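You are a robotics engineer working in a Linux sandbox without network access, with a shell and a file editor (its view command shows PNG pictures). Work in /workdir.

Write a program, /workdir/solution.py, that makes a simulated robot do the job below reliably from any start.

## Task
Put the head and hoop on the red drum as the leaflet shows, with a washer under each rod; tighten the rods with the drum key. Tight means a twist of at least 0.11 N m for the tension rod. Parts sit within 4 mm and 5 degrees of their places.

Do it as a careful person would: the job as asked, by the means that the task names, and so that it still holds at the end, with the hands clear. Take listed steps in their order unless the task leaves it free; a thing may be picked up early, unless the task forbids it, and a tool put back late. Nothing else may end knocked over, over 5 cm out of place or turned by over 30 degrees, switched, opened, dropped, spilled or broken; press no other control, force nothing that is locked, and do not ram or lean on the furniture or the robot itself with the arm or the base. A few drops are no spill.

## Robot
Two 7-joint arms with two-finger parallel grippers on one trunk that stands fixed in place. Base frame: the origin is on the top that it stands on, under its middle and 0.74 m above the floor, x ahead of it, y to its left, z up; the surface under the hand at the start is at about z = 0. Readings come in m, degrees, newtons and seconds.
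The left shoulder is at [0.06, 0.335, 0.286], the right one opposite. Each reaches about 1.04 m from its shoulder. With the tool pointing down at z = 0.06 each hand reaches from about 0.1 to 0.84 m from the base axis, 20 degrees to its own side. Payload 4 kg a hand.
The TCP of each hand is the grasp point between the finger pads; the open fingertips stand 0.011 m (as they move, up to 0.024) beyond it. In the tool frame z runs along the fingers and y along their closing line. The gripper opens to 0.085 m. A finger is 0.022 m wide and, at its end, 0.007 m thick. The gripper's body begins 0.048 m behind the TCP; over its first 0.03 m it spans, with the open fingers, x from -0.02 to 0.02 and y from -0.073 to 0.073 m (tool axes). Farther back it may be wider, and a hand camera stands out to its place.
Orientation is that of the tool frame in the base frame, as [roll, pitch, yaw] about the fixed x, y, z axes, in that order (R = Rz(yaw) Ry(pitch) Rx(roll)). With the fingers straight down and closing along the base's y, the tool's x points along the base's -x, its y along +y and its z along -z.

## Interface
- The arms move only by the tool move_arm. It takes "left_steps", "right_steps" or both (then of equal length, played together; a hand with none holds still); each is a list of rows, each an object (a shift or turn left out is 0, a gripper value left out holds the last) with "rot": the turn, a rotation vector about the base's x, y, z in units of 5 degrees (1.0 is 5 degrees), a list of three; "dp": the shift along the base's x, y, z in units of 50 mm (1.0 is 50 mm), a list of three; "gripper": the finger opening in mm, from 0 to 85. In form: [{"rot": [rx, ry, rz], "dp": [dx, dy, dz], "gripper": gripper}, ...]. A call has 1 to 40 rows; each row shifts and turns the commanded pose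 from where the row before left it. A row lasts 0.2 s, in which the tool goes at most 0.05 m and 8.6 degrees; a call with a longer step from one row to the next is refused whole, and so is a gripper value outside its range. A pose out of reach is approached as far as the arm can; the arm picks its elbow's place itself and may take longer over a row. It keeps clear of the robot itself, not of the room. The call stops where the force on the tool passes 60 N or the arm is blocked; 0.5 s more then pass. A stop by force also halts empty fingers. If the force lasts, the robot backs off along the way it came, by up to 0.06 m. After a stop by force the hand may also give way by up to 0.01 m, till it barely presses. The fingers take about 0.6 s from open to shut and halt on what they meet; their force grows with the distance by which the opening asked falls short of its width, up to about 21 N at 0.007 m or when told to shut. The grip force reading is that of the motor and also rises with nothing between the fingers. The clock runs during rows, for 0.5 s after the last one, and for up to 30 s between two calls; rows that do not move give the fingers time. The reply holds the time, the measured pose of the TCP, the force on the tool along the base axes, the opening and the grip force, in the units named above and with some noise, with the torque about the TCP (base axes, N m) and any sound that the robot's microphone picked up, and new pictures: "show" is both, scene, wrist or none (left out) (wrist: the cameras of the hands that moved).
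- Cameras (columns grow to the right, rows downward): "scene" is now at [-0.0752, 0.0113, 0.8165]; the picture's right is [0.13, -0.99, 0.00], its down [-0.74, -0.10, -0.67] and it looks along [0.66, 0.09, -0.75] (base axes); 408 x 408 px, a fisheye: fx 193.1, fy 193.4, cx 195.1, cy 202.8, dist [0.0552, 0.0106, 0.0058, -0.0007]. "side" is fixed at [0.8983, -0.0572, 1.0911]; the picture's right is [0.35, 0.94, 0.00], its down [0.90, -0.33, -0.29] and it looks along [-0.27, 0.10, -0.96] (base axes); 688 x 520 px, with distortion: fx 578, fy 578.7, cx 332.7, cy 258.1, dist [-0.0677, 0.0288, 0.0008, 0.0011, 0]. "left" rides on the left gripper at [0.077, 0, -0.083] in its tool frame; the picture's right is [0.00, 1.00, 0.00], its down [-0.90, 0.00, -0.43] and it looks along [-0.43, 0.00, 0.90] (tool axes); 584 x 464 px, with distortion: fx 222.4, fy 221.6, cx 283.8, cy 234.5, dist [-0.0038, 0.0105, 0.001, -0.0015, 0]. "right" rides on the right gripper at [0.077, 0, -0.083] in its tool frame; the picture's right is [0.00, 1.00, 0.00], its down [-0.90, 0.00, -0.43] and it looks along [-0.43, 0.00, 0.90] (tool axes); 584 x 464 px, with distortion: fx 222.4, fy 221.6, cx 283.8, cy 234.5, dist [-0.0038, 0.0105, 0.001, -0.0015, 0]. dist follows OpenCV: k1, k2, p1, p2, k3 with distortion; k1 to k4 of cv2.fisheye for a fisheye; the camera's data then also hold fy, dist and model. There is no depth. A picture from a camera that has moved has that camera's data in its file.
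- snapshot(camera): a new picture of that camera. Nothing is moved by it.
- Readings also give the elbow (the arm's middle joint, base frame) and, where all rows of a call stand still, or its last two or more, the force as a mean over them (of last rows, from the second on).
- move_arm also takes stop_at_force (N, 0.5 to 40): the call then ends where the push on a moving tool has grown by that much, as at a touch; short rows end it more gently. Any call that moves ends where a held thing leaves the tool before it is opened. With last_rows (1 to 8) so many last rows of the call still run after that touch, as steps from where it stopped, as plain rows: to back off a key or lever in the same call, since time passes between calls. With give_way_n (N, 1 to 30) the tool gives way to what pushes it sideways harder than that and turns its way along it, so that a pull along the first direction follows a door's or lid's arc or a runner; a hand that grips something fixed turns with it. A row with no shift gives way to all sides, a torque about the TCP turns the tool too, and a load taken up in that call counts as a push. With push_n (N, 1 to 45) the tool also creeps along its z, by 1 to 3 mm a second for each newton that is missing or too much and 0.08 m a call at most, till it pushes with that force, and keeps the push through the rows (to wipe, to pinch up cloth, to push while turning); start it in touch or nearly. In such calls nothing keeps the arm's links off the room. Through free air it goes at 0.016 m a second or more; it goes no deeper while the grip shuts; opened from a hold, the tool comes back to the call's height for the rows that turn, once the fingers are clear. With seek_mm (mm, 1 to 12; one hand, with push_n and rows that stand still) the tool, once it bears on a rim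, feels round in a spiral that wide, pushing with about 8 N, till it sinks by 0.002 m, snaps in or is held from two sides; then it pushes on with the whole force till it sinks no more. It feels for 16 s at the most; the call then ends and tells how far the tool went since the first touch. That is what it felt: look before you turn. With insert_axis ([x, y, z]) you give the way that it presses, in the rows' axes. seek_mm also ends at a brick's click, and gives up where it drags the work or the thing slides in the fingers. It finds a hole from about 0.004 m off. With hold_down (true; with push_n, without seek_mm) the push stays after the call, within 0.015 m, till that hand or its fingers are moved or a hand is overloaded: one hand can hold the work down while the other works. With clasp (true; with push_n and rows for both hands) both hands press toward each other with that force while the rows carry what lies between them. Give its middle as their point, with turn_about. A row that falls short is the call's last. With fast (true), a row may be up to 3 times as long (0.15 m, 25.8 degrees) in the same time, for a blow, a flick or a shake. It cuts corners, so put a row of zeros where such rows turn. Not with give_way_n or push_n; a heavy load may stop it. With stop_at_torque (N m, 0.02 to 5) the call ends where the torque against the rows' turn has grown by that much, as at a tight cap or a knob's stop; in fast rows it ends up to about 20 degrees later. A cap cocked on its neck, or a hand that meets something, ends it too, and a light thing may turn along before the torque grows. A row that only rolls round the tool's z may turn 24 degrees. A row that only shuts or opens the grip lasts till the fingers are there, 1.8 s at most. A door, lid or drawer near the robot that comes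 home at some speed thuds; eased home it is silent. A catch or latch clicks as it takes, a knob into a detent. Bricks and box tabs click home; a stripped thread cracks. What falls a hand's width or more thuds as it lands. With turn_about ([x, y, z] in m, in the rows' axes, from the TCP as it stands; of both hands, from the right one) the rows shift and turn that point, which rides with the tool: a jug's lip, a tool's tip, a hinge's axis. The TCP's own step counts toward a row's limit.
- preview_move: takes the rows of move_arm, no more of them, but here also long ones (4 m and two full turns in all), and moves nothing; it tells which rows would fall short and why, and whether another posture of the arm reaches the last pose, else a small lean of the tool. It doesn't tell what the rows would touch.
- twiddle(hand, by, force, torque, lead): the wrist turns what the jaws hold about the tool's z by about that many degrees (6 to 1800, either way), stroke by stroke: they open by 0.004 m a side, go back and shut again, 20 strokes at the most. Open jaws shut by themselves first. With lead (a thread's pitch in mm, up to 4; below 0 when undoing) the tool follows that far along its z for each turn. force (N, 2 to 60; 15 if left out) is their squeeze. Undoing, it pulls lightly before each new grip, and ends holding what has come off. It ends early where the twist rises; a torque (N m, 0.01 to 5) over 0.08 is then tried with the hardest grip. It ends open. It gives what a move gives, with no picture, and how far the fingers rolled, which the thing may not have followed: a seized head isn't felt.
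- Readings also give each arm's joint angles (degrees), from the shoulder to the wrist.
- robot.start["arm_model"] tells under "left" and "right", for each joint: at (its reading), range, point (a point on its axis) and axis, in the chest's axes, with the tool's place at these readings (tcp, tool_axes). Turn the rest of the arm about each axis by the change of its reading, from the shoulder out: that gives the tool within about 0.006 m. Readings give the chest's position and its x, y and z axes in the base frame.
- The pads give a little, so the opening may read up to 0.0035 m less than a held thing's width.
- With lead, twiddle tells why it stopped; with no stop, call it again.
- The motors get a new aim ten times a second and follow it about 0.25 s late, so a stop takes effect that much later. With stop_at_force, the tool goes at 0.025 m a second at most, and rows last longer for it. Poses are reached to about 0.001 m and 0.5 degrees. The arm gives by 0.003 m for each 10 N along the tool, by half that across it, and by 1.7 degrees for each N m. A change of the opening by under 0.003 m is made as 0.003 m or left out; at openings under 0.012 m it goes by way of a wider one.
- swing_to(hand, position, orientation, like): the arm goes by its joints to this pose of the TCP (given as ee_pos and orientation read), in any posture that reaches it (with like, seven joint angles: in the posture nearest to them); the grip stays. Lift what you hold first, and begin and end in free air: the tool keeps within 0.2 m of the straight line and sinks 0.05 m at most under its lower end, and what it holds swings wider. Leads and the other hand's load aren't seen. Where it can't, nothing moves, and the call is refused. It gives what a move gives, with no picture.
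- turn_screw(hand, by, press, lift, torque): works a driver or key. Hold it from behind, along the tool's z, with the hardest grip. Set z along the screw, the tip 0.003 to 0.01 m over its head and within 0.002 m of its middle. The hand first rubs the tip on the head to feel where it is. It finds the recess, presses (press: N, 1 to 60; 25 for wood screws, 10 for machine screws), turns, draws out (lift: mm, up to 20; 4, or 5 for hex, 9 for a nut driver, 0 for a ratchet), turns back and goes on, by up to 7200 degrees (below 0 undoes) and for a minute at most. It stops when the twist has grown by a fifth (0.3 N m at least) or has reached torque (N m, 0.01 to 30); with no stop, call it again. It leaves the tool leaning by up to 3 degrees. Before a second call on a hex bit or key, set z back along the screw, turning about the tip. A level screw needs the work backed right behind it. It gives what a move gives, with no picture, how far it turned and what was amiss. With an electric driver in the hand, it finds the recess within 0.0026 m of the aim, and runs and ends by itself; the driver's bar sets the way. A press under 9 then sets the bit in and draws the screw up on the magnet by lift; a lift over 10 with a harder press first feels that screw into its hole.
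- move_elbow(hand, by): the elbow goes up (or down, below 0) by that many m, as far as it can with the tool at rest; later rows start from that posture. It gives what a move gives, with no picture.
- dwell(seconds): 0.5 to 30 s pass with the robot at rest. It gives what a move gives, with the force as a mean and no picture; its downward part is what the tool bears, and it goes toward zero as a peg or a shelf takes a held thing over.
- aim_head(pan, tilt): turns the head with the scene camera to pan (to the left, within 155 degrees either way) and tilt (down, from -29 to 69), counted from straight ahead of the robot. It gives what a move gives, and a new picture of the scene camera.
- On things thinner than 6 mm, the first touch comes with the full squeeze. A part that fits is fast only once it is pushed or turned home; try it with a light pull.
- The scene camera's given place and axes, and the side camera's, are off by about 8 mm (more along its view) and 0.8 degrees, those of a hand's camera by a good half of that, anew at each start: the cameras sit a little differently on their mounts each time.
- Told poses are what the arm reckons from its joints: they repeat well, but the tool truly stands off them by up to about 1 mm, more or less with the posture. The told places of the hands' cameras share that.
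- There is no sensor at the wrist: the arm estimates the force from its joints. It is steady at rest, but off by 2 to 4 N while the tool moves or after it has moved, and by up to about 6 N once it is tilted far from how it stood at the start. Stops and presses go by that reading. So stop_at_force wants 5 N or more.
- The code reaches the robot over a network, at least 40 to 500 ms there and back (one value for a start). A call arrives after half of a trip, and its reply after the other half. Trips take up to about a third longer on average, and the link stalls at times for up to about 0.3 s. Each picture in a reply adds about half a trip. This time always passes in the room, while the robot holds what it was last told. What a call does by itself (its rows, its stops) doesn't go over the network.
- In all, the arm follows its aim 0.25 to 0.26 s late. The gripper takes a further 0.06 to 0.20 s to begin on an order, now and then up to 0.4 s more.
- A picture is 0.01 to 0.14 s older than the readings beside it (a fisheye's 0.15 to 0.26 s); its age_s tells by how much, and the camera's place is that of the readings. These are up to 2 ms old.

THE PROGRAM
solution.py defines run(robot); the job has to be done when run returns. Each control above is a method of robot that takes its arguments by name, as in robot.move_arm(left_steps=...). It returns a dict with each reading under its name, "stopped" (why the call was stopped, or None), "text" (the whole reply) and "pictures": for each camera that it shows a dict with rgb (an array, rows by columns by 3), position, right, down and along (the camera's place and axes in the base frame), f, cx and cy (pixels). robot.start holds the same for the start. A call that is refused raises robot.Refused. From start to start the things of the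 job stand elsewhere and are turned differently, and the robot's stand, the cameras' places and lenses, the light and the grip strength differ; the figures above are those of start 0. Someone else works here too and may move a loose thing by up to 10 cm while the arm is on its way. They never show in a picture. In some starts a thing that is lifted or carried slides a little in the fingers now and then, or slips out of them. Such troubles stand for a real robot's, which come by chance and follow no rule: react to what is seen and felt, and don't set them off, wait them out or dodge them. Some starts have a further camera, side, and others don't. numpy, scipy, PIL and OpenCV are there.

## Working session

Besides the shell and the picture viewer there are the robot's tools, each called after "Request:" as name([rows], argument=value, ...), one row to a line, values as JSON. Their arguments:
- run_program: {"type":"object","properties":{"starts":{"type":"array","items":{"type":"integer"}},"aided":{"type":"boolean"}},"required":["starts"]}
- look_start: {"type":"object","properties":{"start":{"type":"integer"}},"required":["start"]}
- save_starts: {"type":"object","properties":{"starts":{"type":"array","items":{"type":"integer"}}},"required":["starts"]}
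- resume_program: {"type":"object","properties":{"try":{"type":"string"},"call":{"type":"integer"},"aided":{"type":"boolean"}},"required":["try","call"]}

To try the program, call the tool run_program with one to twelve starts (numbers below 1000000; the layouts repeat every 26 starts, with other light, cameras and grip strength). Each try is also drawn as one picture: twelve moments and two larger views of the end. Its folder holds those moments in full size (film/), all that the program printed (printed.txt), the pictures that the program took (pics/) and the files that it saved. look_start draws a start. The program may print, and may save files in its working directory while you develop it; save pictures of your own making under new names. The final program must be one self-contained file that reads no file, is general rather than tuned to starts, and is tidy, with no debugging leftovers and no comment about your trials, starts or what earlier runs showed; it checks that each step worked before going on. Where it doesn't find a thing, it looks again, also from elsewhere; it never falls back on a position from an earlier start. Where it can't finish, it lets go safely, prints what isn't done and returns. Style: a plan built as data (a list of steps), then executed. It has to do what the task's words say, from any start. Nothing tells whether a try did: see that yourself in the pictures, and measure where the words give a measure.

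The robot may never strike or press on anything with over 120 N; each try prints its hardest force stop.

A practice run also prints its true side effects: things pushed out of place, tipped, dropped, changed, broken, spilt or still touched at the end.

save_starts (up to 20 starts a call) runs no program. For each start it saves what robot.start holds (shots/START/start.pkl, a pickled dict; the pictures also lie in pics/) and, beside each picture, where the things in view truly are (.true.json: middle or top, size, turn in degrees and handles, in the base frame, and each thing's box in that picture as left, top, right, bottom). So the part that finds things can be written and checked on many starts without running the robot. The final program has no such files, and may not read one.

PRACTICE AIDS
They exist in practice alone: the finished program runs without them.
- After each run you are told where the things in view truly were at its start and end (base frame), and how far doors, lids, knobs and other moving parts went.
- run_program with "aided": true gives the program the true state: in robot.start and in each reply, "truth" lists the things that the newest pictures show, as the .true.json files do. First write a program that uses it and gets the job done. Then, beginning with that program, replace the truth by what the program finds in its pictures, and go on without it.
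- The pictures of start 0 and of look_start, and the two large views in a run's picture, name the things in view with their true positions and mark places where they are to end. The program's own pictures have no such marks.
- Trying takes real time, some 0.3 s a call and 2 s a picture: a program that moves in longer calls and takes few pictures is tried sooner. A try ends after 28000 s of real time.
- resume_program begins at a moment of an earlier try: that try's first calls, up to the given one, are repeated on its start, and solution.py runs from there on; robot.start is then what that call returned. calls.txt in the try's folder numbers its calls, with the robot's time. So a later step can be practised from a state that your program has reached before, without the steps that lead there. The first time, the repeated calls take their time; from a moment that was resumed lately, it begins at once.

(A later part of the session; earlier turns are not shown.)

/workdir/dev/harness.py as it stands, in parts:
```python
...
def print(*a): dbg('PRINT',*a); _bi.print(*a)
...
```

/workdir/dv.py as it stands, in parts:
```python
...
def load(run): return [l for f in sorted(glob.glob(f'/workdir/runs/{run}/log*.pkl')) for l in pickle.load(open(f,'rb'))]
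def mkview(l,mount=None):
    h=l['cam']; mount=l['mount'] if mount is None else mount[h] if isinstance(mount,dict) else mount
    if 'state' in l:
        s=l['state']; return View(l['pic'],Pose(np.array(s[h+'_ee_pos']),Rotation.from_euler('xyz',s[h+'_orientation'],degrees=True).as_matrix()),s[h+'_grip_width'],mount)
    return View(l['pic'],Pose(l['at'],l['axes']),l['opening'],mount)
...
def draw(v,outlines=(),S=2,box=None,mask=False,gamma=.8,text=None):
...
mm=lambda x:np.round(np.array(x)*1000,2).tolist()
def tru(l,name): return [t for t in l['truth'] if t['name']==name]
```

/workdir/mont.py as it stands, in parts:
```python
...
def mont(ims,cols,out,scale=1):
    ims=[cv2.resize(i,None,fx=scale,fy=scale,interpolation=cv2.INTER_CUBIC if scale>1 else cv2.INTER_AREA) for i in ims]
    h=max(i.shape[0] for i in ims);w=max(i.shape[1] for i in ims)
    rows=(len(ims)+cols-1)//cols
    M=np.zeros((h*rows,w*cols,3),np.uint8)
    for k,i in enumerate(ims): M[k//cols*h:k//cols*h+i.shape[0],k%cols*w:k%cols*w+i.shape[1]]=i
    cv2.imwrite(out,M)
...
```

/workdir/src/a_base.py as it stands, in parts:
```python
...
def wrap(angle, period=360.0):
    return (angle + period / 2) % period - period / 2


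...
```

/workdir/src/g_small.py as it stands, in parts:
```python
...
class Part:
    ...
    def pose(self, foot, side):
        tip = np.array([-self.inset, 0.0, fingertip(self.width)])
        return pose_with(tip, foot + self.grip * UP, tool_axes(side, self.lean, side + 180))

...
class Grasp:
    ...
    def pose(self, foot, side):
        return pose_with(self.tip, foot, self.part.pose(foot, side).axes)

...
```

```bash
cd /workdir && for s in 9 11 17 18 20; do echo "=== $s"; grep -n -m1 "PRINT.*\(key is no\|left the tool\)" runs/040_start$s/out.txt; n=$(grep -n -m1 "PRINT.*\(key is no\|left the tool\)" runs/040_start$s/out.txt | cut -d: -f1); sed -n "$((n-22)),$((n+3))p" runs/040_start$s/out.txt | sed 's/, / /g' | cut -c1-230; done
```

```text
=== 9
662:PRINT tighten rod 2: the key is no longer in the fingers
  #509 t=1005.7 10 r [406.9 25.6 163.8] [179.7 0.0 91.6] F[0.8 -0.8 1.6] Tz0.11 w6.8 q7=56.3 >> stopped in row 9 (right hand): the force on the tool changed by as much as was asked; the commanded pose now l
  #510 t=1006.4 1 r [406.2 25.3 170.4] [179.7 0.0 91.6] F[1.1 0.2 0.4] Tz-0.05 w6.8 q7=56.1 
  #511 t=1007.6 3 r [408.2 26.1 172.4] [-179.7 -0.4 91.6] F[0.7 0.3 -0.3] Tz0.02 w6.8 q7=56.6 
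  #512 t=1008.7 3 r [408.6 25.2 173.2] [-179.7 -0.4 91.6] F[0.4 0.5 -0.6] Tz-0.01 w6.8 q7=56.7 
  #513 t=1011.0 10 r [408.6 25.4 163.7] [-179.6 -0.3 91.6] F[0.2 0.1 0.5] Tz0.22 w6.8 q7=56.8 >> stopped in row 8 (right hand): the force on the tool changed by as much as was asked; the commanded pose now l
  #514 t=1011.7 1 r [408.4 25.3 170.8] [-179.7 -0.4 91.6] F[0.4 -0.1 -0.8] Tz-0.05 w6.8 q7=56.6 
  #515 t=1013.2 5 r [408.3 24.7 172.2] [179.8 0.0 102.7] F[1.4 -0.3 -0.5] Tz-0.05 w6.8 q7=65.4 
  #516 t=1014.4 3 r [407.9 25.8 172.0] [179.8 0.0 102.7] F[1.4 -0.5 -0.2] Tz0.08 w6.8 q7=65.3 
  #517 t=1015.6 3 r [407.0 25.6 172.0] [179.8 0.0 102.7] F[1.1 -0.3 -0.3] Tz0.16 w6.8 q7=65.2 
  #518 t=1017.8 10 r [407.2 25.2 163.4] [179.8 0.0 102.7] F[0.1 0.9 1.0] Tz0.22 w6.8 q7=65.2 >> stopped in row 9 (right hand): the force on the tool changed by as much as was asked; the commanded pose now l
  #519 t=1018.6 1 r [407.0 25.0 170.4] [179.9 0.0 102.7] F[0.8 0.4 -0.7] Tz-0.15 w6.8 q7=65.1 
  #520 t=1020.8 8 r [407.9 26.4 172.8] [179.8 0.0 81.1] F[0.4 -0.7 0.6] Tz-0.01 w6.8 q7=45.9 
  #521 t=1021.9 3 r [407.9 25.2 172.7] [179.8 0.0 81.1] F[0.7 -0.9 1.2] Tz0.13 w6.8 q7=46.0 
  #522 t=1023.1 3 r [407.4 26.3 172.5] [179.8 0.0 81.1] F[0.4 -0.6 1.2] Tz-0.08 w6.8 q7=45.8 
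  #523 t=1025.3 10 r [407.2 25.5 163.5] [179.8 0.0 81.1] F[-0.2 -1.3 1.5] Tz0.05 w6.8 q7=46.0 >> stopped in row 8 (right hand): the force on the tool changed by as much as was asked; the commanded pose now l
  #524 t=1026.1 1 r [407.1 25.4 170.9] [179.8 0.0 81.1] F[0.3 -0.8 -0.3] Tz0.07 w6.8 q7=45.7 
  #525 t=1027.6 5 r [407.1 28.0 172.5] [-180.0 0.0 91.2] F[0.2 -0.1 0.6] Tz0.25 w6.8 q7=54.1 
  #526 t=1030.2 10 r [406.9 28.5 155.7] [-180.0 -0.1 91.2] F[-1.1 0.8 3.8] Tz0.17 w6.8 q7=54.4 
  #527 t=1031.6 1 r [406.9 28.6 155.5] [-180.0 0.0 91.2] F[-0.3 0.1 -0.1] Tz0.21 w24.1 q7=54.3 >> heard: thud
  #528 t=1032.3 1 r [406.9 28.6 155.6] [-180.0 0.0 91.2] F[-0.4 0.0 -0.1] Tz0.22 w24.1 q7=54.3 
  #529 t=1033.1 1 r [407.8 25.2 158.0] [-180.0 0.0 91.2] F[0.2 0.6 -0.3] Tz-0.06 w24.1 q7=54.6 
  #530 t=1034.2 1 r [407.7 25.2 157.9] [-180.0 0.0 91.2] F[0.3 0.6 -0.3] Tz-0.05 w0.0 q7=54.6 
PRINT tighten rod 2: the key is no longer in the fingers
  #531 t=1035.2 1 r [407.7 25.2 157.8] [-180.0 0.0 91.2] F[0.3 0.6 -0.3] Tz-0.05 w17.9 q7=54.6 
  #532 t=1036.3 3 r [407.8 25.0 182.9] [-180.0 0.0 91.1] F[0.3 1.0 -0.3] Tz0.11 w17.9 q7=53.9 
  #533 t=1037.3 1 l [449.2 420.5 280.0] [179.7 0.1 0.0] F[0.2 -1.1 0.7] Tz0.17 w24.1 q7=3.4 
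=== 11
485:PRINT run rod 3 down: the key is no longer in the fingers
  #357 t=688.3 10 l [460.6 86.8 160.5] [-180.0 0.3 -159.4] F[2.2 2.2 5.0] Tz-0.1 w6.9 q7=84.2 
  #358 t=692.9 10 l [459.6 85.8 160.0] [-179.9 0.0 20.5] F[0.7 -0.6 0.5] Tz0.0 w56.4 q7=-15.4 
  #359 t=696.7 10 l [460.3 86.9 159.8] [-180.0 0.6 -159.6] F[1.4 4.1 7.8] Tz-0.05 w6.9 q7=84.0 
  #360 t=701.3 10 l [460.0 85.7 159.7] [180.0 -0.1 20.5] F[1.5 1.5 0.7] Tz0.0 w56.4 q7=-15.6 
  #361 t=705.1 10 l [459.8 86.7 159.5] [179.9 0.5 -159.7] F[3.6 5.0 9.6] Tz-0.1 w6.9 q7=84.3 
  #362 t=709.7 10 l [459.5 86.3 158.3] [179.7 -0.2 20.5] F[1.9 0.0 0.9] Tz-0.14 w56.4 q7=-15.2 
  #363 t=713.2 10 l [459.5 86.2 159.2] [179.7 0.5 -159.4] F[2.8 7.6 11.5] Tz-0.1 w6.9 q7=84.0 
  #364 t=717.8 10 l [459.6 85.7 158.7] [-180.0 -0.1 20.5] F[0.5 0.8 -0.4] Tz-0.1 w56.4 q7=-15.3 
  #365 t=721.4 10 l [459.9 86.3 158.4] [180.0 0.5 -159.7] F[0.2 6.8 13.9] Tz0.0 w6.9 q7=84.3 
  #366 t=725.9 10 l [459.5 86.1 157.6] [179.8 0.0 20.6] F[1.5 0.3 -0.2] Tz-0.02 w55.5 q7=-14.9 
  #367 t=729.7 10 l [459.8 86.4 157.7] [179.9 0.5 -159.3] F[0.0 6.2 13.8] Tz-0.01 w6.9 q7=84.0 
  #368 t=734.4 10 l [459.7 85.7 157.7] [-179.8 -0.1 20.5] F[0.6 -1.0 0.9] Tz-0.11 w56.4 q7=-15.1 
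  #369 t=737.9 9 l [459.9 86.6 157.7] [-179.7 0.7 -129.2] F[0.3 6.4 10.4] Tz0.0 w6.9 q7=64.2 
STEP 17 run rod 3 down real 1498 robot 737.9
  #370 t=738.9 2 l [460.1 86.4 157.7] [-179.8 0.7 -122.8] F[1.9 6.2 12.6] Tz-0.02 w6.9 q7=58.9 
  #371 t=739.8 1 l [460.1 86.4 157.7] [-179.8 0.7 -122.8] F[2.0 6.0 12.5] Tz-0.03 w6.9 q7=58.9 
  #372 t=741.4 5 l [456.5 83.5 168.9] [-179.9 -0.2 -122.6] F[1.3 0.9 -1.9] Tz-0.12 w6.9 q7=59.8 
  #373 t=742.9 7 l [458.2 84.5 165.6] [-179.8 0.1 -122.5] F[1.5 -0.9 0.2] Tz-0.11 w6.9 q7=59.5 >> stopped in row 4 (left hand): the force on the tool changed by as much as was asked; the commanded pose now li
  #374 t=743.9 1 l [457.3 84.2 165.5] [-179.8 0.1 -122.5] F[2.8 0.1 0.2] Tz-0.12 w24.0 q7=59.3 >> heard: thud thud
  #375 t=744.6 1 l [457.1 84.0 167.9] [-179.8 0.1 -122.5] F[2.3 0.7 -0.1] Tz-0.11 w24.0 q7=59.5 
  #376 t=745.5 1 l [459.8 87.2 157.1] [-179.8 0.1 -122.5] F[1.2 0.9 1.1] Tz-0.04 w24.0 q7=59.4 
  #377 t=746.7 1 l [460.2 86.7 157.5] [179.8 0.4 -122.5] F[-0.3 -0.4 0.3] Tz-0.03 w0.0 q7=59.3 
PRINT run rod 3 down: the key is no longer in the fingers
  #378 t=747.9 1 l [460.1 86.7 157.5] [179.8 0.4 -122.5] F[-0.3 -0.5 0.5] Tz-0.04 w18.0 q7=59.3 
  #379 t=749.1 3 l [460.3 87.0 182.3] [179.8 0.4 -122.5] F[0.1 0.3 -0.7] Tz-0.02 w18.0 q7=61.0 
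  #380 t=750.1 1 l [460.4 87.0 182.4] [179.8 0.4 -122.5] F[0.1 0.2 -0.6] Tz-0.02 w24.0 q7=61.0 
=== 17
488:PRINT run rod 3 down: the key is no longer in the fingers
  #366 t=857.2 10 l [411.2 53.1 157.0] [179.8 0.4 -154.4] F[-2.8 2.6 5.2] Tz-0.03 w6.8 q7=89.8 
  #367 t=858.8 3 l [411.6 53.3 157.1] [179.9 -0.2 161.0] F[-2.6 4.2 2.0] Tz-0.13 w6.8 q7=114.5 
STEP 17 run rod 3 down real 1713 robot 858.8
  #368 t=860.2 2 l [411.4 53.4 157.0] [-180.0 0.3 167.3] F[-4.3 3.2 4.2] Tz0.07 w6.8 q7=108.6 
  #369 t=861.4 1 l [411.4 53.4 157.0] [-180.0 0.3 167.3] F[-4.3 3.2 4.1] Tz0.07 w6.8 q7=108.6 
  #370 t=864.1 5 l [411.5 50.8 172.9] [179.9 0.2 167.9] F[-1.8 2.4 0.4] Tz0.04 w6.8 q7=109.2 
  #371 t=869.7 22 l [350.3 -64.9 188.9] [179.8 0.1 -50.9] F[-0.3 1.6 -1.3] Tz-0.13 w6.8 q7=-22.0 
  #372 view 75 left
   = <lambda> [393.6 -117.9 60.0] d(rad,tan)=[-0.1 -0.8] match 0.68 view 75
  #373 t=871.8 2 l [393.0 -117.2 187.1] [179.8 0.2 -51.0] F[-0.4 0.3 -0.7] Tz0.03 w6.8 q7=-19.4 
  #374 t=873.4 3 l [394.0 -117.7 178.4] [179.8 0.2 -51.0] F[-1.2 1.8 2.6] Tz0.11 w6.8 q7=-19.7 
  #375 t=875.8 10 l [393.9 -117.8 171.7] [179.9 0.5 -50.9] F[-1.5 2.2 2.5] Tz-0.09 w6.8 q7=-19.8 >> stopped in row 7 (left hand): the force on the tool changed by as much as was asked; the commanded pose now li
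  #376 t=876.9 1 l [394.8 -118.4 179.2] [179.9 0.5 -50.9] F[-1.2 -0.5 1.2] Tz0.03 w6.8 q7=-19.5 
  #377 t=878.5 3 l [394.1 -118.1 179.3] [-180.0 -0.1 -51.0] F[-2.5 1.4 3.7] Tz0.05 w6.8 q7=-19.7 
  #378 t=880.0 3 l [393.9 -118.5 179.3] [-179.9 0.0 -50.9] F[-2.3 2.8 3.7] Tz0.05 w6.8 q7=-19.8 
  #379 t=881.6 3 l [394.2 -118.7 179.2] [-180.0 0.2 -51.0] F[-3.0 3.2 5.8] Tz0.01 w6.8 q7=-19.6 
  #380 t=883.9 11 l [393.6 -118.5 171.2] [180.0 -0.2 -50.9] F[-1.4 1.9 1.6] Tz0.14 w6.8 q7=-20.0 >> stopped in row 7 (left hand): the force on the tool changed by as much as was asked; the commanded pose now li
  #381 t=885.1 1 l [394.3 -118.9 177.1] [180.0 0.1 -51.0] F[-4.5 1.4 1.8] Tz0.19 w6.8 q7=-19.6 
  #382 t=886.6 3 l [393.3 -117.7 179.5] [-180.0 -0.3 -50.9] F[-0.9 0.5 0.8] Tz0.1 w6.8 q7=-19.8 
  #383 t=888.2 3 l [393.3 -116.6 178.1] [-180.0 -0.2 -50.9] F[0.4 -0.1 1.4] Tz0.07 w0.0 q7=-19.7 
  #384 t=889.1 3 l [393.3 -116.6 179.5] [-180.0 -0.3 -50.9] F[0.1 -1.2 -0.4] Tz0.08 w0.0 q7=-19.7 >> stopped in row 1 (left hand): the held thing left the tool; the commanded pose is now the measured one
  #385 t=891.0 11 l [393.1 -116.4 174.9] [-180.0 -0.2 -50.9] F[-0.7 -0.3 4.7] Tz0.01 w0.0 q7=-19.8 >> stopped in row 4 (left hand): the force on the tool changed by as much as was asked; the commanded pose now li
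PRINT run rod 3 down: the key is no longer in the fingers
  #386 t=892.5 1 l [393.1 -116.3 174.8] [-180.0 -0.2 -50.9] F[-1.0 -0.7 3.4] Tz0.0 w24.0 q7=-19.8 
  #387 t=893.9 1 r [449.6 -420.2 280.0] [-179.8 -0.3 0.0] F[0.1 -2.1 -0.9] Tz-0.03 w24.0 q7=14.3 
  #388 t=895.6 4 l [392.7 -116.5 210.3] [-180.0 -0.3 -51.0] F[-1.9 2.0 -0.7] Tz-0.1 w24.0 q7=-18.6 r [449.6 -420.2 279.9] [-179.8 -0.3 0.0] F[0.2 -2.0 -1.0] Tz-0.03 w24.0 q7=14.3 
=== 18
610:PRINT tighten rod 2: the key is no longer in the fingers
  #470 t=1106.3 6 r [609.7 -148.7 155.5] [-179.6 0.3 -110.0] F[3.9 -1.4 -1.3] Tz0.28 w7.2 q7=-96.6 
  #471 t=1107.5 1 r [609.2 -147.9 155.3] [-179.6 0.3 -110.5] F[0.7 -1.0 -0.9] Tz-0.05 w23.9 q7=-97.2 
TWIST 2232 0.33 w7.2
  #472 t=1108.7 2 r [609.1 -147.9 155.0] [-179.6 0.3 -107.4] F[1.5 -0.8 -0.5] Tz-0.04 w23.9 q7=-94.3 
STEP 20 tighten rod 2 real 2750 robot 1108.7
  #473 t=1109.8 2 r [609.2 -147.8 155.2] [-179.6 0.2 -100.7] F[0.2 -0.1 0.1] Tz0.0 w23.9 q7=-88.3 
  #474 t=1111.2 1 r [609.2 -147.7 155.4] [-179.6 0.3 -100.7] F[0.0 -0.1 0.4] Tz-0.01 w6.8 q7=-88.3 
  #475 t=1113.0 5 r [609.7 -148.6 173.0] [-179.5 0.2 -100.7] F[0.4 -0.2 -0.4] Tz-0.05 w6.8 q7=-89.1 
  #476 t=1120.0 30 r [431.2 -51.7 182.4] [-179.5 0.3 86.7] F[0.7 0.4 -0.7] Tz0.3 w6.8 q7=61.2 
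  #477 view 80 right
   = <lambda> [436.7 21.3 53.7] d(rad,tan)=[-0.1 -2.9] match 0.57 view 80
  #478 t=1121.9 2 r [436.8 21.7 180.4] [-179.6 0.1 87.1] F[0.7 -0.1 -1.1] Tz0.12 w6.8 q7=54.7 
  #479 t=1123.2 3 r [436.8 21.5 172.2] [-179.6 0.0 87.0] F[0.8 0.0 -0.5] Tz0.09 w6.8 q7=54.9 
  #480 t=1125.6 10 r [437.6 21.6 163.7] [-179.6 0.1 87.0] F[-0.4 -0.2 0.7] Tz0.03 w6.8 q7=56.0 >> stopped in row 8 (right hand): the force on the tool changed by as much as was asked; the commanded pose now l
  #481 t=1126.6 1 r [437.2 21.3 170.2] [-179.6 0.0 87.0] F[1.1 -0.7 -2.1] Tz-0.14 w6.8 q7=55.7 
  #482 t=1128.0 3 r [437.2 23.6 172.2] [179.9 0.1 87.0] F[1.9 0.0 -0.2] Tz-0.04 w6.8 q7=55.1 
  #483 t=1129.4 3 r [436.2 23.0 171.5] [179.9 0.1 87.0] F[1.0 -0.7 0.2] Tz-0.07 w6.8 q7=55.1 
  #484 t=1132.2 10 r [436.3 23.6 154.6] [179.9 0.0 87.0] F[0.5 0.2 2.1] Tz0.09 w6.8 q7=55.5 
  #485 t=1133.6 1 r [436.8 23.1 152.5] [180.0 0.0 87.0] F[0.7 -0.4 -0.1] Tz0.09 w23.9 q7=55.6 
  #486 t=1134.6 1 r [437.2 23.3 155.9] [179.9 0.0 87.0] F[1.7 0.5 -1.0] Tz-0.03 w23.9 q7=55.5 
  #487 t=1135.5 1 r [436.8 21.0 156.6] [180.0 0.0 87.0] F[0.6 -0.2 0.4] Tz-0.01 w23.9 q7=55.6 
  #488 t=1136.9 1 r [436.7 21.2 156.7] [180.0 0.0 87.0] F[0.6 -0.1 0.4] Tz-0.02 w0.0 q7=55.6 
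PRINT tighten rod 2: the key is no longer in the fingers
  #489 t=1138.3 1 r [436.7 21.2 156.7] [180.0 0.0 87.0] F[0.5 -0.1 0.4] Tz-0.02 w17.9 q7=55.6 
  #490 t=1139.7 3 r [436.0 21.0 182.2] [179.9 0.0 87.0] F[0.1 0.1 -0.7] Tz-0.14 w17.9 q7=54.8 
  #491 t=1141.1 1 l [449.5 420.9 279.9] [179.9 0.0 0.1] F[0.0 -0.6 0.7] Tz0.06 w23.9 q7=-0.5 
=== 20
555:PRINT tighten rod 2: the left hand was stopped on its way (stopped in row 7 (left hand): the held thing left the tool; the commanded pose is now the measured one)
TWIST 2186 0.08 w7.2
  #438 t=981.0 6 l [560.7 -24.2 156.7] [-179.4 0.6 -175.8] F[3.3 -3.7 2.4] Tz0.14 w7.2 q7=115.4 
  #439 t=982.5 1 l [560.7 -24.3 156.7] [-179.5 0.6 -175.7] F[-1.0 0.0 0.3] Tz0.05 w24.0 q7=115.4 
TWIST 2194 0.09 w7.2
  #440 t=984.9 6 l [560.7 -24.4 156.6] [-179.8 0.6 176.2] F[4.5 -4.5 0.7] Tz0.11 w7.2 q7=123.0 
  #441 t=986.4 1 l [560.7 -24.5 156.5] [-179.8 0.6 176.3] F[-0.8 0.3 -0.3] Tz-0.02 w24.0 q7=123.0 
TWIST 2202 0.13 w7.2
  #442 t=988.7 6 l [560.6 -24.4 156.6] [-179.6 0.7 168.6] F[4.5 -2.0 3.0] Tz0.18 w7.2 q7=130.2 
  #443 t=990.2 1 l [560.6 -24.4 156.4] [-179.7 0.6 168.7] F[0.1 2.5 1.8] Tz0.02 w24.0 q7=130.1 
TWIST 2210 0.16 w7.2
  #444 t=992.4 6 l [560.0 -24.8 156.4] [-179.9 0.6 160.5] F[4.7 -3.9 2.7] Tz0.29 w7.2 q7=137.8 
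  #445 t=993.9 1 l [560.0 -24.8 156.3] [-179.9 0.6 160.6] F[0.3 0.3 1.7] Tz0.05 w24.0 q7=137.8 
TWIST 2218 0.24 w7.2
  #446 t=996.2 6 l [559.9 -24.8 156.2] [-179.8 0.6 152.6] F[1.7 -3.9 1.5] Tz0.38 w7.2 q7=145.4 
  #447 t=997.9 1 l [559.9 -24.8 156.2] [-179.8 0.5 152.4] F[-1.6 -0.8 -0.3] Tz0.07 w24.0 q7=145.6 
TWIST 2226 0.31 w7.2
  #448 t=999.0 2 l [558.8 -23.0 154.1] [-179.8 0.0 155.1] F[1.4 -1.3 2.1] Tz0.03 w24.0 q7=143.3 
STEP 20 tighten rod 2 real 2563 robot 999.0
  #449 t=1000.2 2 l [558.9 -22.8 153.5] [-179.8 -0.1 161.4] F[0.0 -0.3 1.1] Tz0.03 w24.0 q7=137.4 
  #450 t=1001.3 1 l [558.6 -23.7 154.9] [-179.6 0.0 161.4] F[-0.9 -0.3 3.0] Tz0.0 w6.7 q7=137.5 
  #451 t=1003.0 5 l [559.0 -22.2 172.5] [-179.8 0.0 161.4] F[1.2 0.5 -0.9] Tz0.01 w6.7 q7=138.3 
  #452 t=1005.4 29 l [520.3 16.5 189.5] [-180.0 0.1 -164.5] F[1.2 0.5 0.8] Tz0.0 w0.0 q7=103.2 >> stopped in row 7 (left hand): the held thing left the tool; the commanded pose is now the measured one
PRINT tighten rod 2: the left hand was stopped on its way (stopped in row 7 (left hand): the held thing left the tool; the commanded pose is now the measured one)
  #453 t=1006.5 1 l [520.5 16.6 189.8] [-180.0 0.2 -164.6] F[0.8 0.4 1.0] Tz-0.01 w24.0 q7=103.2 
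  #454 t=1007.6 1 r [450.3 -419.5 280.1] [-180.0 0.2 0.1] F[0.7 1.0 0.5] Tz-0.11 w24.0 q7=-1.7 
  #455 t=1008.9 3 l [520.4 15.9 210.0] [-180.0 0.2 -164.6] F[-0.2 -0.1 -1.4] Tz0.07 w24.0 q7=104.2 r [450.3 -419.4 280.1] [-180.0 0.2 0.1] F[0.4 0.9 0.5] Tz-0.11 w24.0 q7=-1.7 
```

```bash
cd /workdir && cat dv.py mont.py crop.py; ls runs/040_start9 runs/040_start9/pics | head -60; for s in 9 11 14 17 18 20; do echo "== $s"; grep "TRUE" runs/040_start$s/out.txt | tail -1 | cut -c1-900; done
```

```text
# offline helpers
import glob,pickle,time,numpy as np,cv2
from mont import mont
for f in sorted(glob.glob('/workdir/src/[a-y]_*.py')): exec(compile(open(f).read(),f,'exec'))
def rundir(run): return sorted(glob.glob(f'/workdir/runs/{run}*'))[0]
def load(run): return [l for f in sorted(glob.glob(f'/workdir/runs/{run}/log*.pkl')) for l in pickle.load(open(f,'rb'))]
def mkview(l,mount=None):
    h=l['cam']; mount=l['mount'] if mount is None else mount[h] if isinstance(mount,dict) else mount
    if 'state' in l:
        s=l['state']; return View(l['pic'],Pose(np.array(s[h+'_ee_pos']),Rotation.from_euler('xyz',s[h+'_orientation'],degrees=True).as_matrix()),s[h+'_grip_width'],mount)
    return View(l['pic'],Pose(l['at'],l['axes']),l['opening'],mount)
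_x=np.load('/workdir/cal0.npy'); M0={'right':_x[:6],'left':_x[6:12]}
def draw(v,outlines=(),S=2,box=None,mask=False,gamma=.8,text=None):
    im=(255*(v.rgb[...,::-1]/255)**gamma).astype(np.uint8)
    if mask: im[v.open_sight<.5]=im[v.open_sight<.5]//2+np.array([0,60,0],np.uint8)
    x0,y0,x1,y1=box or (0,0,im.shape[1],im.shape[0])
    im=cv2.copyMakeBorder(im,200,200,200,200,cv2.BORDER_CONSTANT)[y0+200:y1+200,x0+200:x1+200]
    im=cv2.resize(im,None,fx=S,fy=S,interpolation=cv2.INTER_CUBIC if S>=1 else cv2.INTER_AREA)
    for k,o in enumerate(outlines):
        for u in v.project(o[:,:3]): cv2.circle(im,tuple(np.round(((u-[x0,y0]+.5)*S-.5)*16).astype(int).tolist()),16 if S>2.5 else 10,[(0,255,0),(0,0,255),(0,255,255),(255,255,0)][k%4],-1,cv2.LINE_AA,4)
    if text: cv2.putText(im,str(text),(3,14),0,.45,(0,255,255),1)
    return im
def box_at(v,p,r): u=np.clip(v.project(np.array(p,float)),0,[583,463]).astype(int); return (int(u[0]-r),int(u[1]-r),int(u[0]+r),int(u[1]+r))
mm=lambda x:np.round(np.array(x)*1000,2).tolist()
def tru(l,name): return [t for t in l['truth'] if t['name']==name]
import cv2,sys,numpy as np
def mont(ims,cols,out,scale=1):
    ims=[cv2.resize(i,None,fx=scale,fy=scale,interpolation=cv2.INTER_CUBIC if scale>1 else cv2.INTER_AREA) for i in ims]
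    h=max(i.shape[0] for i in ims);w=max(i.shape[1] for i in ims)
    rows=(len(ims)+cols-1)//cols
    M=np.zeros((h*rows,w*cols,3),np.uint8)
    for k,i in enumerate(ims): M[k//cols*h:k//cols*h+i.shape[0],k%cols*w:k%cols*w+i.shape[1]]=i
    cv2.imwrite(out,M)
if __name__=='__main__':
    mont([cv2.imread(f) for f in sys.argv[4:]],int(sys.argv[2]),sys.argv[1],float(sys.argv[3]))
import cv2,sys
from mont import mont
# out cols scale file:x0,y0,x1,y1 ...
ims=[]
for a in sys.argv[4:]:
    f,_,b=a.partition(':'); i=cv2.imread(f)
    if b: x0,y0,x1,y1=map(int,b.split(',')); i=i[y0:y1,x0:x1]
    ims.append(i)
mont(ims,int(sys.argv[2]),sys.argv[1],float(sys.argv[3]))
runs/040_start9:
calls.txt
film
film.png
log0.pkl
log1.pkl
log2.pkl
out.txt
pics
printed.txt
solution.py
state_00_0.pkl
state_01_3.pkl
state_02_21.pkl
state_03_25.pkl
state_04_51.pkl
state_05_70.pkl
state_06_135.pkl
state_07_154.pkl
state_08_170.pkl
state_09_186.pkl
state_10_205.pkl
state_11_227.pkl
state_12_249.pkl
state_13_271.pkl
state_14_292.pkl
state_15_336.pkl
state_16_375.pkl
state_17_413.pkl
state_18_467.pkl
state_19_488.pkl

runs/040_start9/pics:
000_left.json
000_left.png
000_right.json
000_right.png
000_scene.json
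000_scene.png
000_side.json
000_side.png
005_right.json
005_right.png
007_right.json
007_right.png
010_right.json
010_right.png
012_right.json
012_right.png
015_right.json
015_right.png
017_right.json
017_right.png
020_right.json
020_right.png
022_right.json
022_right.png
025_right.json
025_right.png
027_right.json
== 9
   TRUE shell [0.503, -0.05, 0.05] y-173.0 t0; head [0.503, -0.05, 0.093] y74.0 t0; hoop [0.503, -0.049, 0.098] y-83.0 t0; washer [0.579, 0.046, 0.097] y143.0 t0; washer [0.407, 0.025, 0.097] y-128.0 t0; washer [0.428, -0.146, 0.097] y-38.0 t0; washer [0.599, -0.125, 0.097] y-39.0 t0; rod [0.579, 0.046, 0.083] y-180.0 t0; rod [0.407, 0.025, 0.083] y-89.0 t0; rod [0.428, -0.146, 0.083] y-2.0 t0; rod [0.599, -0.125, 0.083] y16.0 t0; key [0.413, 0.154, 0.007] y167.0 t99;
== 11
   TRUE shell [0.503, -0.026, 0.05] y-24.0 t0; head [0.503, -0.026, 0.093] y91.0 t0; hoop [0.503, -0.026, 0.098] y66.0 t0; washer [0.617, 0.019, 0.097] y115.0 t0; washer [0.459, 0.088, 0.097] y-159.0 t0; washer [0.39, -0.07, 0.097] y-157.0 t0; washer [0.548, -0.14, 0.097] y-69.0 t0; rod [0.617, 0.018, 0.083] y149.0 t0; rod [0.459, 0.088, 0.083] y-123.0 t0; rod [0.39, -0.07, 0.09] y-69.0 t0; rod [0.548, -0.14, 0.09] y21.0 t0; key [0.368, 0.115, 0.007] y-25.0 t99;
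== 14
   TRUE shell [0.501, 0.027, 0.05] y63.0 t0; head [0.5, 0.028, 0.093] y90.0 t0; hoop [0.5, 0.028, 0.098] y-118.0 t0; washer [0.617, 0.065, 0.097] y111.0 t0; washer [0.463, 0.145, 0.097] y-161.0 t0; washer [0.384, -0.008, 0.097] y-162.0 t0; washer [0.537, -0.089, 0.097] y-72.0 t0; rod [0.618, 0.065, 0.09] y107.0 t0;
== 17
   TRUE shell [0.489, -0.041, 0.05] y174.0 t0; head [0.489, -0.04, 0.093] y75.0 t0; hoop [0.488, -0.041, 0.098] y-6.0 t0; washer [0.583, 0.036, 0.097] y129.0 t0; washer [0.412, 0.054, 0.097] y-132.0 t0; washer [0.394, -0.118, 0.097] y-140.0 t0; washer [0.565, -0.136, 0.097] y-51.0 t0; rod [0.583, 0.036, 0.083] y170.0 t0; rod [0.412, 0.054, 0.083] y-103.0 t0; rod [0.394, -0.118, 0.09] y-51.0 t0; rod [0.565, -0.136, 0.09] y39.0 t0; key [0.394, -0.118, 0.132] y129.0 t0;
== 18
   TRUE shell [0.523, -0.066, 0.05] y179.0 t0; head [0.523, -0.066, 0.093] y72.0 t0; hoop [0.522, -0.067, 0.098] y179.0 t0; washer [0.61, 0.019, 0.097] y134.0 t0; washer [0.437, 0.021, 0.097] y-136.0 t0; washer [0.435, -0.152, 0.097] y-46.0 t0; washer [0.608, -0.154, 0.097] y43.0 t0; rod [0.61, 0.019, 0.083] y174.0 t0; rod [0.438, 0.021, 0.083] y-96.0 t0; rod [0.436, -0.152, 0.083] y-7.0 t0; rod [0.608, -0.154, 0.083] y-13.0 t0; key [0.362, 0.25, 0.007] y112.0 t99;
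== 20
   TRUE shell [0.489, 0.075, 0.05] y171.0 t0; head [0.489, 0.076, 0.093] y90.0 t0; hoop [0.489, 0.076, 0.098] y-10.0 t0; washer [0.589, 0.147, 0.097] y125.0 t0; washer [0.418, 0.175, 0.097] y-144.0 t0; washer [0.39, 0.005, 0.097] y-145.0 t0; washer [0.56, -0.023, 0.097] y-55.0 t0; rod [0.589, 0.147, 0.083] y164.0 t0; rod [0.418, 0.175, 0.083] y-105.0 t0; rod [0.39, 0.004, 0.083] y-14.0 t0; rod [0.561, -0.024, 0.083] y-20.0 t0; key [0.522, -0.001, 0.118] y3.0 t53;
```

```bash
cd /workdir && for s in 8 9 10 11 13 17 18 19 20 21; do echo "== $s"; grep -E "^STEP (1[5-9]|2[0-3])|<lambda>|stopped in row.*touch|force on the tool" runs/040_start$s/out.txt | awk '/^STEP 15/{f=1} f' | awk '/^STEP/{printf "\n%s %s:",$1,$2} /lambda/{sub(/.*d\(rad,tan\)=/,""); printf " %s%s m%s",$1,$2,$4} /force on the tool/{printf " X"}'; echo; done
```

```text
== 8

STEP 15: [0.7,0.9] m0.65
STEP 16: [0.5,0.1] m0.66 X
STEP 17: [1.2,-1.1] m0.69
STEP 18: [-1.5,-0.0] m0.60
STEP 19:
STEP 20: [-0.7,-0.5] m0.64 X
STEP 21: [-0.6,0.1] m0.58
STEP 22: [1.0,-1.3] m0.67 X
STEP 23: X
== 9

STEP 15: [-1.0,0.3] m0.64
STEP 16: [0.4,0.5] m0.61 X
STEP 17: [-1.0,-1.5] m0.66
STEP 18: [1.8,-1.7] m0.35 [-1.6,0.7] m0.54 X X
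STEP 19:
STEP 20: [-0.3,-0.7] m0.59 X X X X X X X [-2.4,0.1] m0.30 [-2.8,-0.6] m0.24 [0.6,0.2] m0.45 [-2.5,-0.4] m0.24 [0.2,0.1] m0.45
== 10

STEP 15: [0.2,0.4] m0.66 X
STEP 16: [0.2,0.5] m0.69 X
STEP 17: [0.7,-1.2] m0.64 X
STEP 18: [-1.1,-0.6] m0.67
STEP 19:
STEP 20: [-0.3,-0.5] m0.69 X
STEP 21: [-0.0,-0.7] m0.67
STEP 22: [-0.2,-0.3] m0.65
STEP 23: X
== 11

STEP 15: [-1.2,-0.4] m0.64
STEP 16: X [0.3,0.5] m0.69
STEP 17: X [1.5,0.5] m0.27 [-1.1,-0.4] m0.29 [-1.1,-0.6] m0.30
== 13

STEP 15: [-0.6,0.4] m0.61
STEP 16: [0.8,0.4] m0.65 X
STEP 17: [-0.3,-1.2] m0.68
STEP 18: [-1.9,-0.9] m0.58
STEP 19:
STEP 20: [0.5,-2.9] m0.64 X
STEP 21: [-0.2,-0.7] m0.54
STEP 22: [3.5,-2.5] m0.63 X
STEP 23:
== 17

STEP 15: [0.2,-0.5] m0.64
STEP 16: [0.1,-0.9] m0.64 X
STEP 17: [-0.1,-0.8] m0.68 X X X
== 18

STEP 15: [0.8,-0.8] m0.51
STEP 16: [-0.5,-0.9] m0.60 X
STEP 17: [0.3,-2.0] m0.62
STEP 18: [-0.5,0.5] m0.33 [-1.4,-2.2] m0.48 X
STEP 19:
STEP 20: [-0.1,-2.9] m0.57 X [-2.9,-0.5] m0.20 [-0.1,-0.9] m0.40 [-2.7,-0.7] m0.25 [-0.5,-0.7] m0.39 [-3.0,-1.2] m0.27
== 19

STEP 15: [0.0,2.4] m0.53 X
STEP 16: [-0.0,-0.3] m0.64 X
STEP 17: [-0.3,-0.3] m0.67 X X
STEP 18: [-0.6,0.8] m0.58
STEP 19:
STEP 20: [-0.0,0.6] m0.67 X X X
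STEP 21: [0.1,-1.0] m0.69 X
STEP 22: [-1.0,0.7] m0.66 X
STEP 23:
== 20

STEP 15: [-1.0,-1.6] m0.75
STEP 16: [-0.7,-0.6] m0.63 X X X
STEP 17: [1.0,-1.5] m0.62 X
STEP 18: [-0.3,-2.3] m0.60
STEP 19:
STEP 20:
== 21

STEP 15: [-0.3,-1.8] m0.63 X
STEP 16: [-0.2,-1.1] m0.66 X
STEP 17: [-0.2,0.2] m0.63 X
STEP 18: [0.9,0.9] m0.56
STEP 19:
STEP 20: [-1.1,0.4] m0.68 X X
STEP 21: [0.3,0.6] m0.57 X
STEP 22: [-0.7,0.7] m0.63 X
STEP 23:
```

```bash
cd /workdir && cat > t20.py <<'E'
from dv import *
import sys
ims=[]
for run in sys.argv[1:]:
    L=load(run)
    for k,l in enumerate(L):
        if l['tag'] in('run_down','tighten') and l['opening']<0.01 and l['opening']>0.004:
            v=mkview(l)
            key=tru(l,'drum key')
            s=''
            if key:
                c=(np.array(key[0]['centre'])-v.pose.at)@v.pose.axes; s=f"{mm(c)} t{key[0]['tilt']} y{wrap(key[0]['yaw']-v.pose.side,180):.0f}"
            print(run,k,l['n'],l['cam'],s)
            ims.append(draw(v,[],S=1.3,box=(184,130,384,400),text=f"{run[9:]}:{k}"))
mont(ims,7,'v/a.png')
E
python3 t20.py 040_start9 040_start18 040_start17 040_start19
```

```text
040_start9 79 300 left [-0.26, -0.5, 31.5] t1 y-0
040_start9 80 341 left [0.63, -0.34, 30.8] t0 y-0
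040_start9 81 380 left [-0.98, -0.4, 32.1] t0 y0
040_start9 83 427 right [1.83, 0.47, 32.1] t0 y-0
040_start9 84 493 right [4.24, 0.45, 30.49] t0 y0
040_start18 75 289 left [-1.14, -0.5, 31.11] t0 y0
040_start18 76 325 left [1.03, 0.38, 31.5] t0 y-0
040_start18 77 365 left [-1.12, -0.02, 30.2] t0 y0
040_start18 79 412 right [0.19, -0.42, 32.3] t1 y-0
040_start18 80 477 right [5.9, 0.74, 30.36] t0 y0
040_start17 73 288 left [0.1, 0.42, 31.9] t0 y-0
040_start17 74 333 left [-0.09, -0.84, 32.4] t1 y-0
040_start17 75 372 left [-0.04, 0.16, 39.9] t1 y-0
040_start19 77 315 left [0.88, 1.04, 30.89] t1 y0
040_start19 78 352 left [-0.27, 0.96, 30.1] t0 y0
040_start19 79 389 left [0.77, 1.21, 31.1] t1 y-0
040_start19 80 434 left [-1.42, 0.11, 30.6] t1 y-0
040_start19 81 494 left [0.56, 0.24, 32.0] t0 y-0
040_start19 82 540 left [-1.21, 0.49, 31.1] t0 y0
040_start19 83 577 left [-1.07, 0.75, 31.7] t0 y0
```

View /workdir/v/a.png

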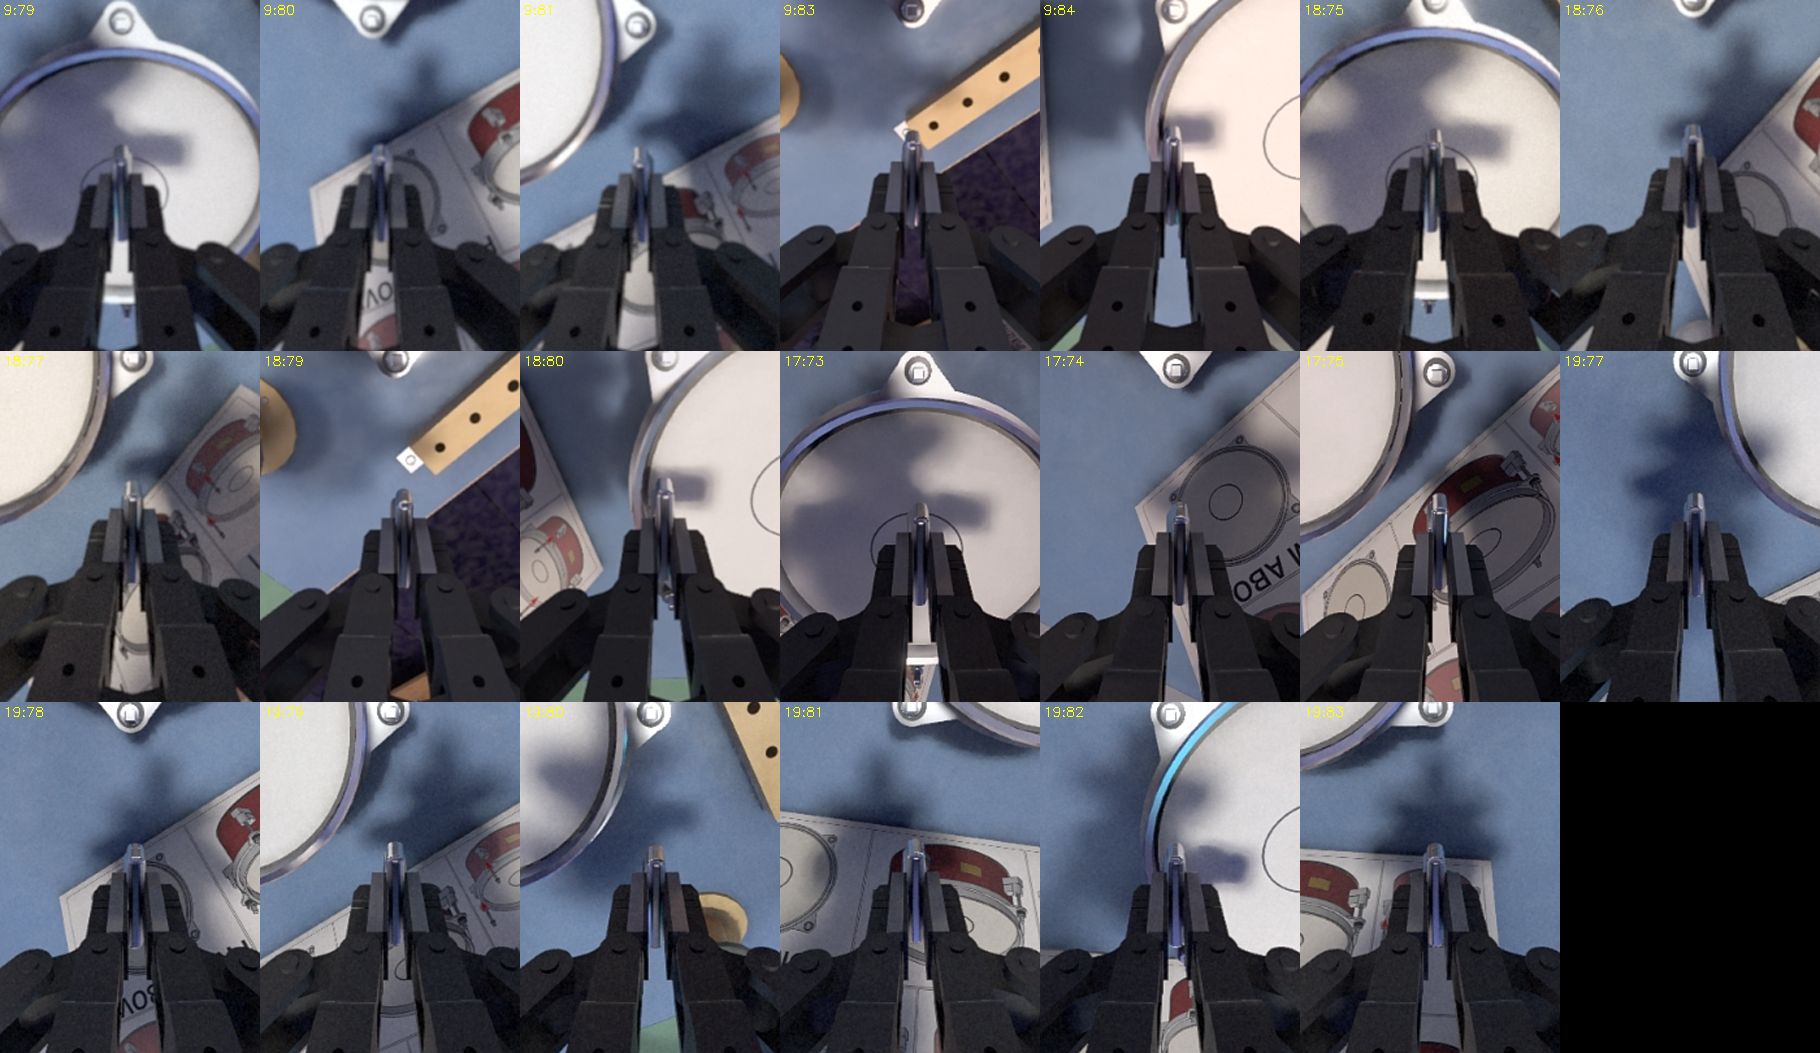

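```bash
cd /workdir && for w in twiddle turn_screw seek_mm give_way_n push_n hold_down; do echo "$w: $(grep -l "$w" runs/*/solution.py | cut -d/ -f2 | tr '\n' ' ')"; done; ls dev v | head -80
```

```text
twiddle: 031_start2 
turn_screw: 015_start0 
seek_mm: 025_start2 026_start2 027_start2 028_start2 029_start2 030_start2 031_start2 032_start1 032_start3 032_start4 032_start5 032_start6 032_start7 033_start1 033_start5 033_start6 033_start7 034_start10 034_start11 034_start12 034_start13 034_start14 034_start15 034_start16 034_start17 034_start8 034_start9 035_start10 035_start11 035_start12 035_start13 035_start14 035_start15 035_start16 035_start17 035_start8 035_start9 036_start11 037_start11 
give_way_n: 
push_n: 006_start0 007_start0 008_start0 011_start0 012_start0 013_start0 014_start0 015_start0 016_start0 017_start0 018_start0 020_start2 025_start2 026_start2 027_start2 028_start2 029_start2 030_start2 031_start2 032_start1 032_start3 032_start4 032_start5 032_start6 032_start7 033_start1 033_start5 033_start6 033_start7 034_start10 034_start11 034_start12 034_start13 034_start14 034_start15 034_start16 034_start17 034_start8 034_start9 035_start10 035_start11 035_start12 035_start13 035_start14 035_start15 035_start16 035_start17 035_start8 035_start9 036_start11 037_start11 
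hold_down: 
dev:
e1.py
e10.py
e11.py
e12.py
e13.py
e14.py
e2.py
e3.py
e4.py
e5.py
e6.py
e7.py
e8.py
e9.py
harness.py
kin.py
lib0.py
s1.py
s10.py
s11.py
s12.py
s2.py
s3.py
s4.py
s5.py
s6.py
s7.py
s8.py
s9.py

v:
a.png
b.png
```

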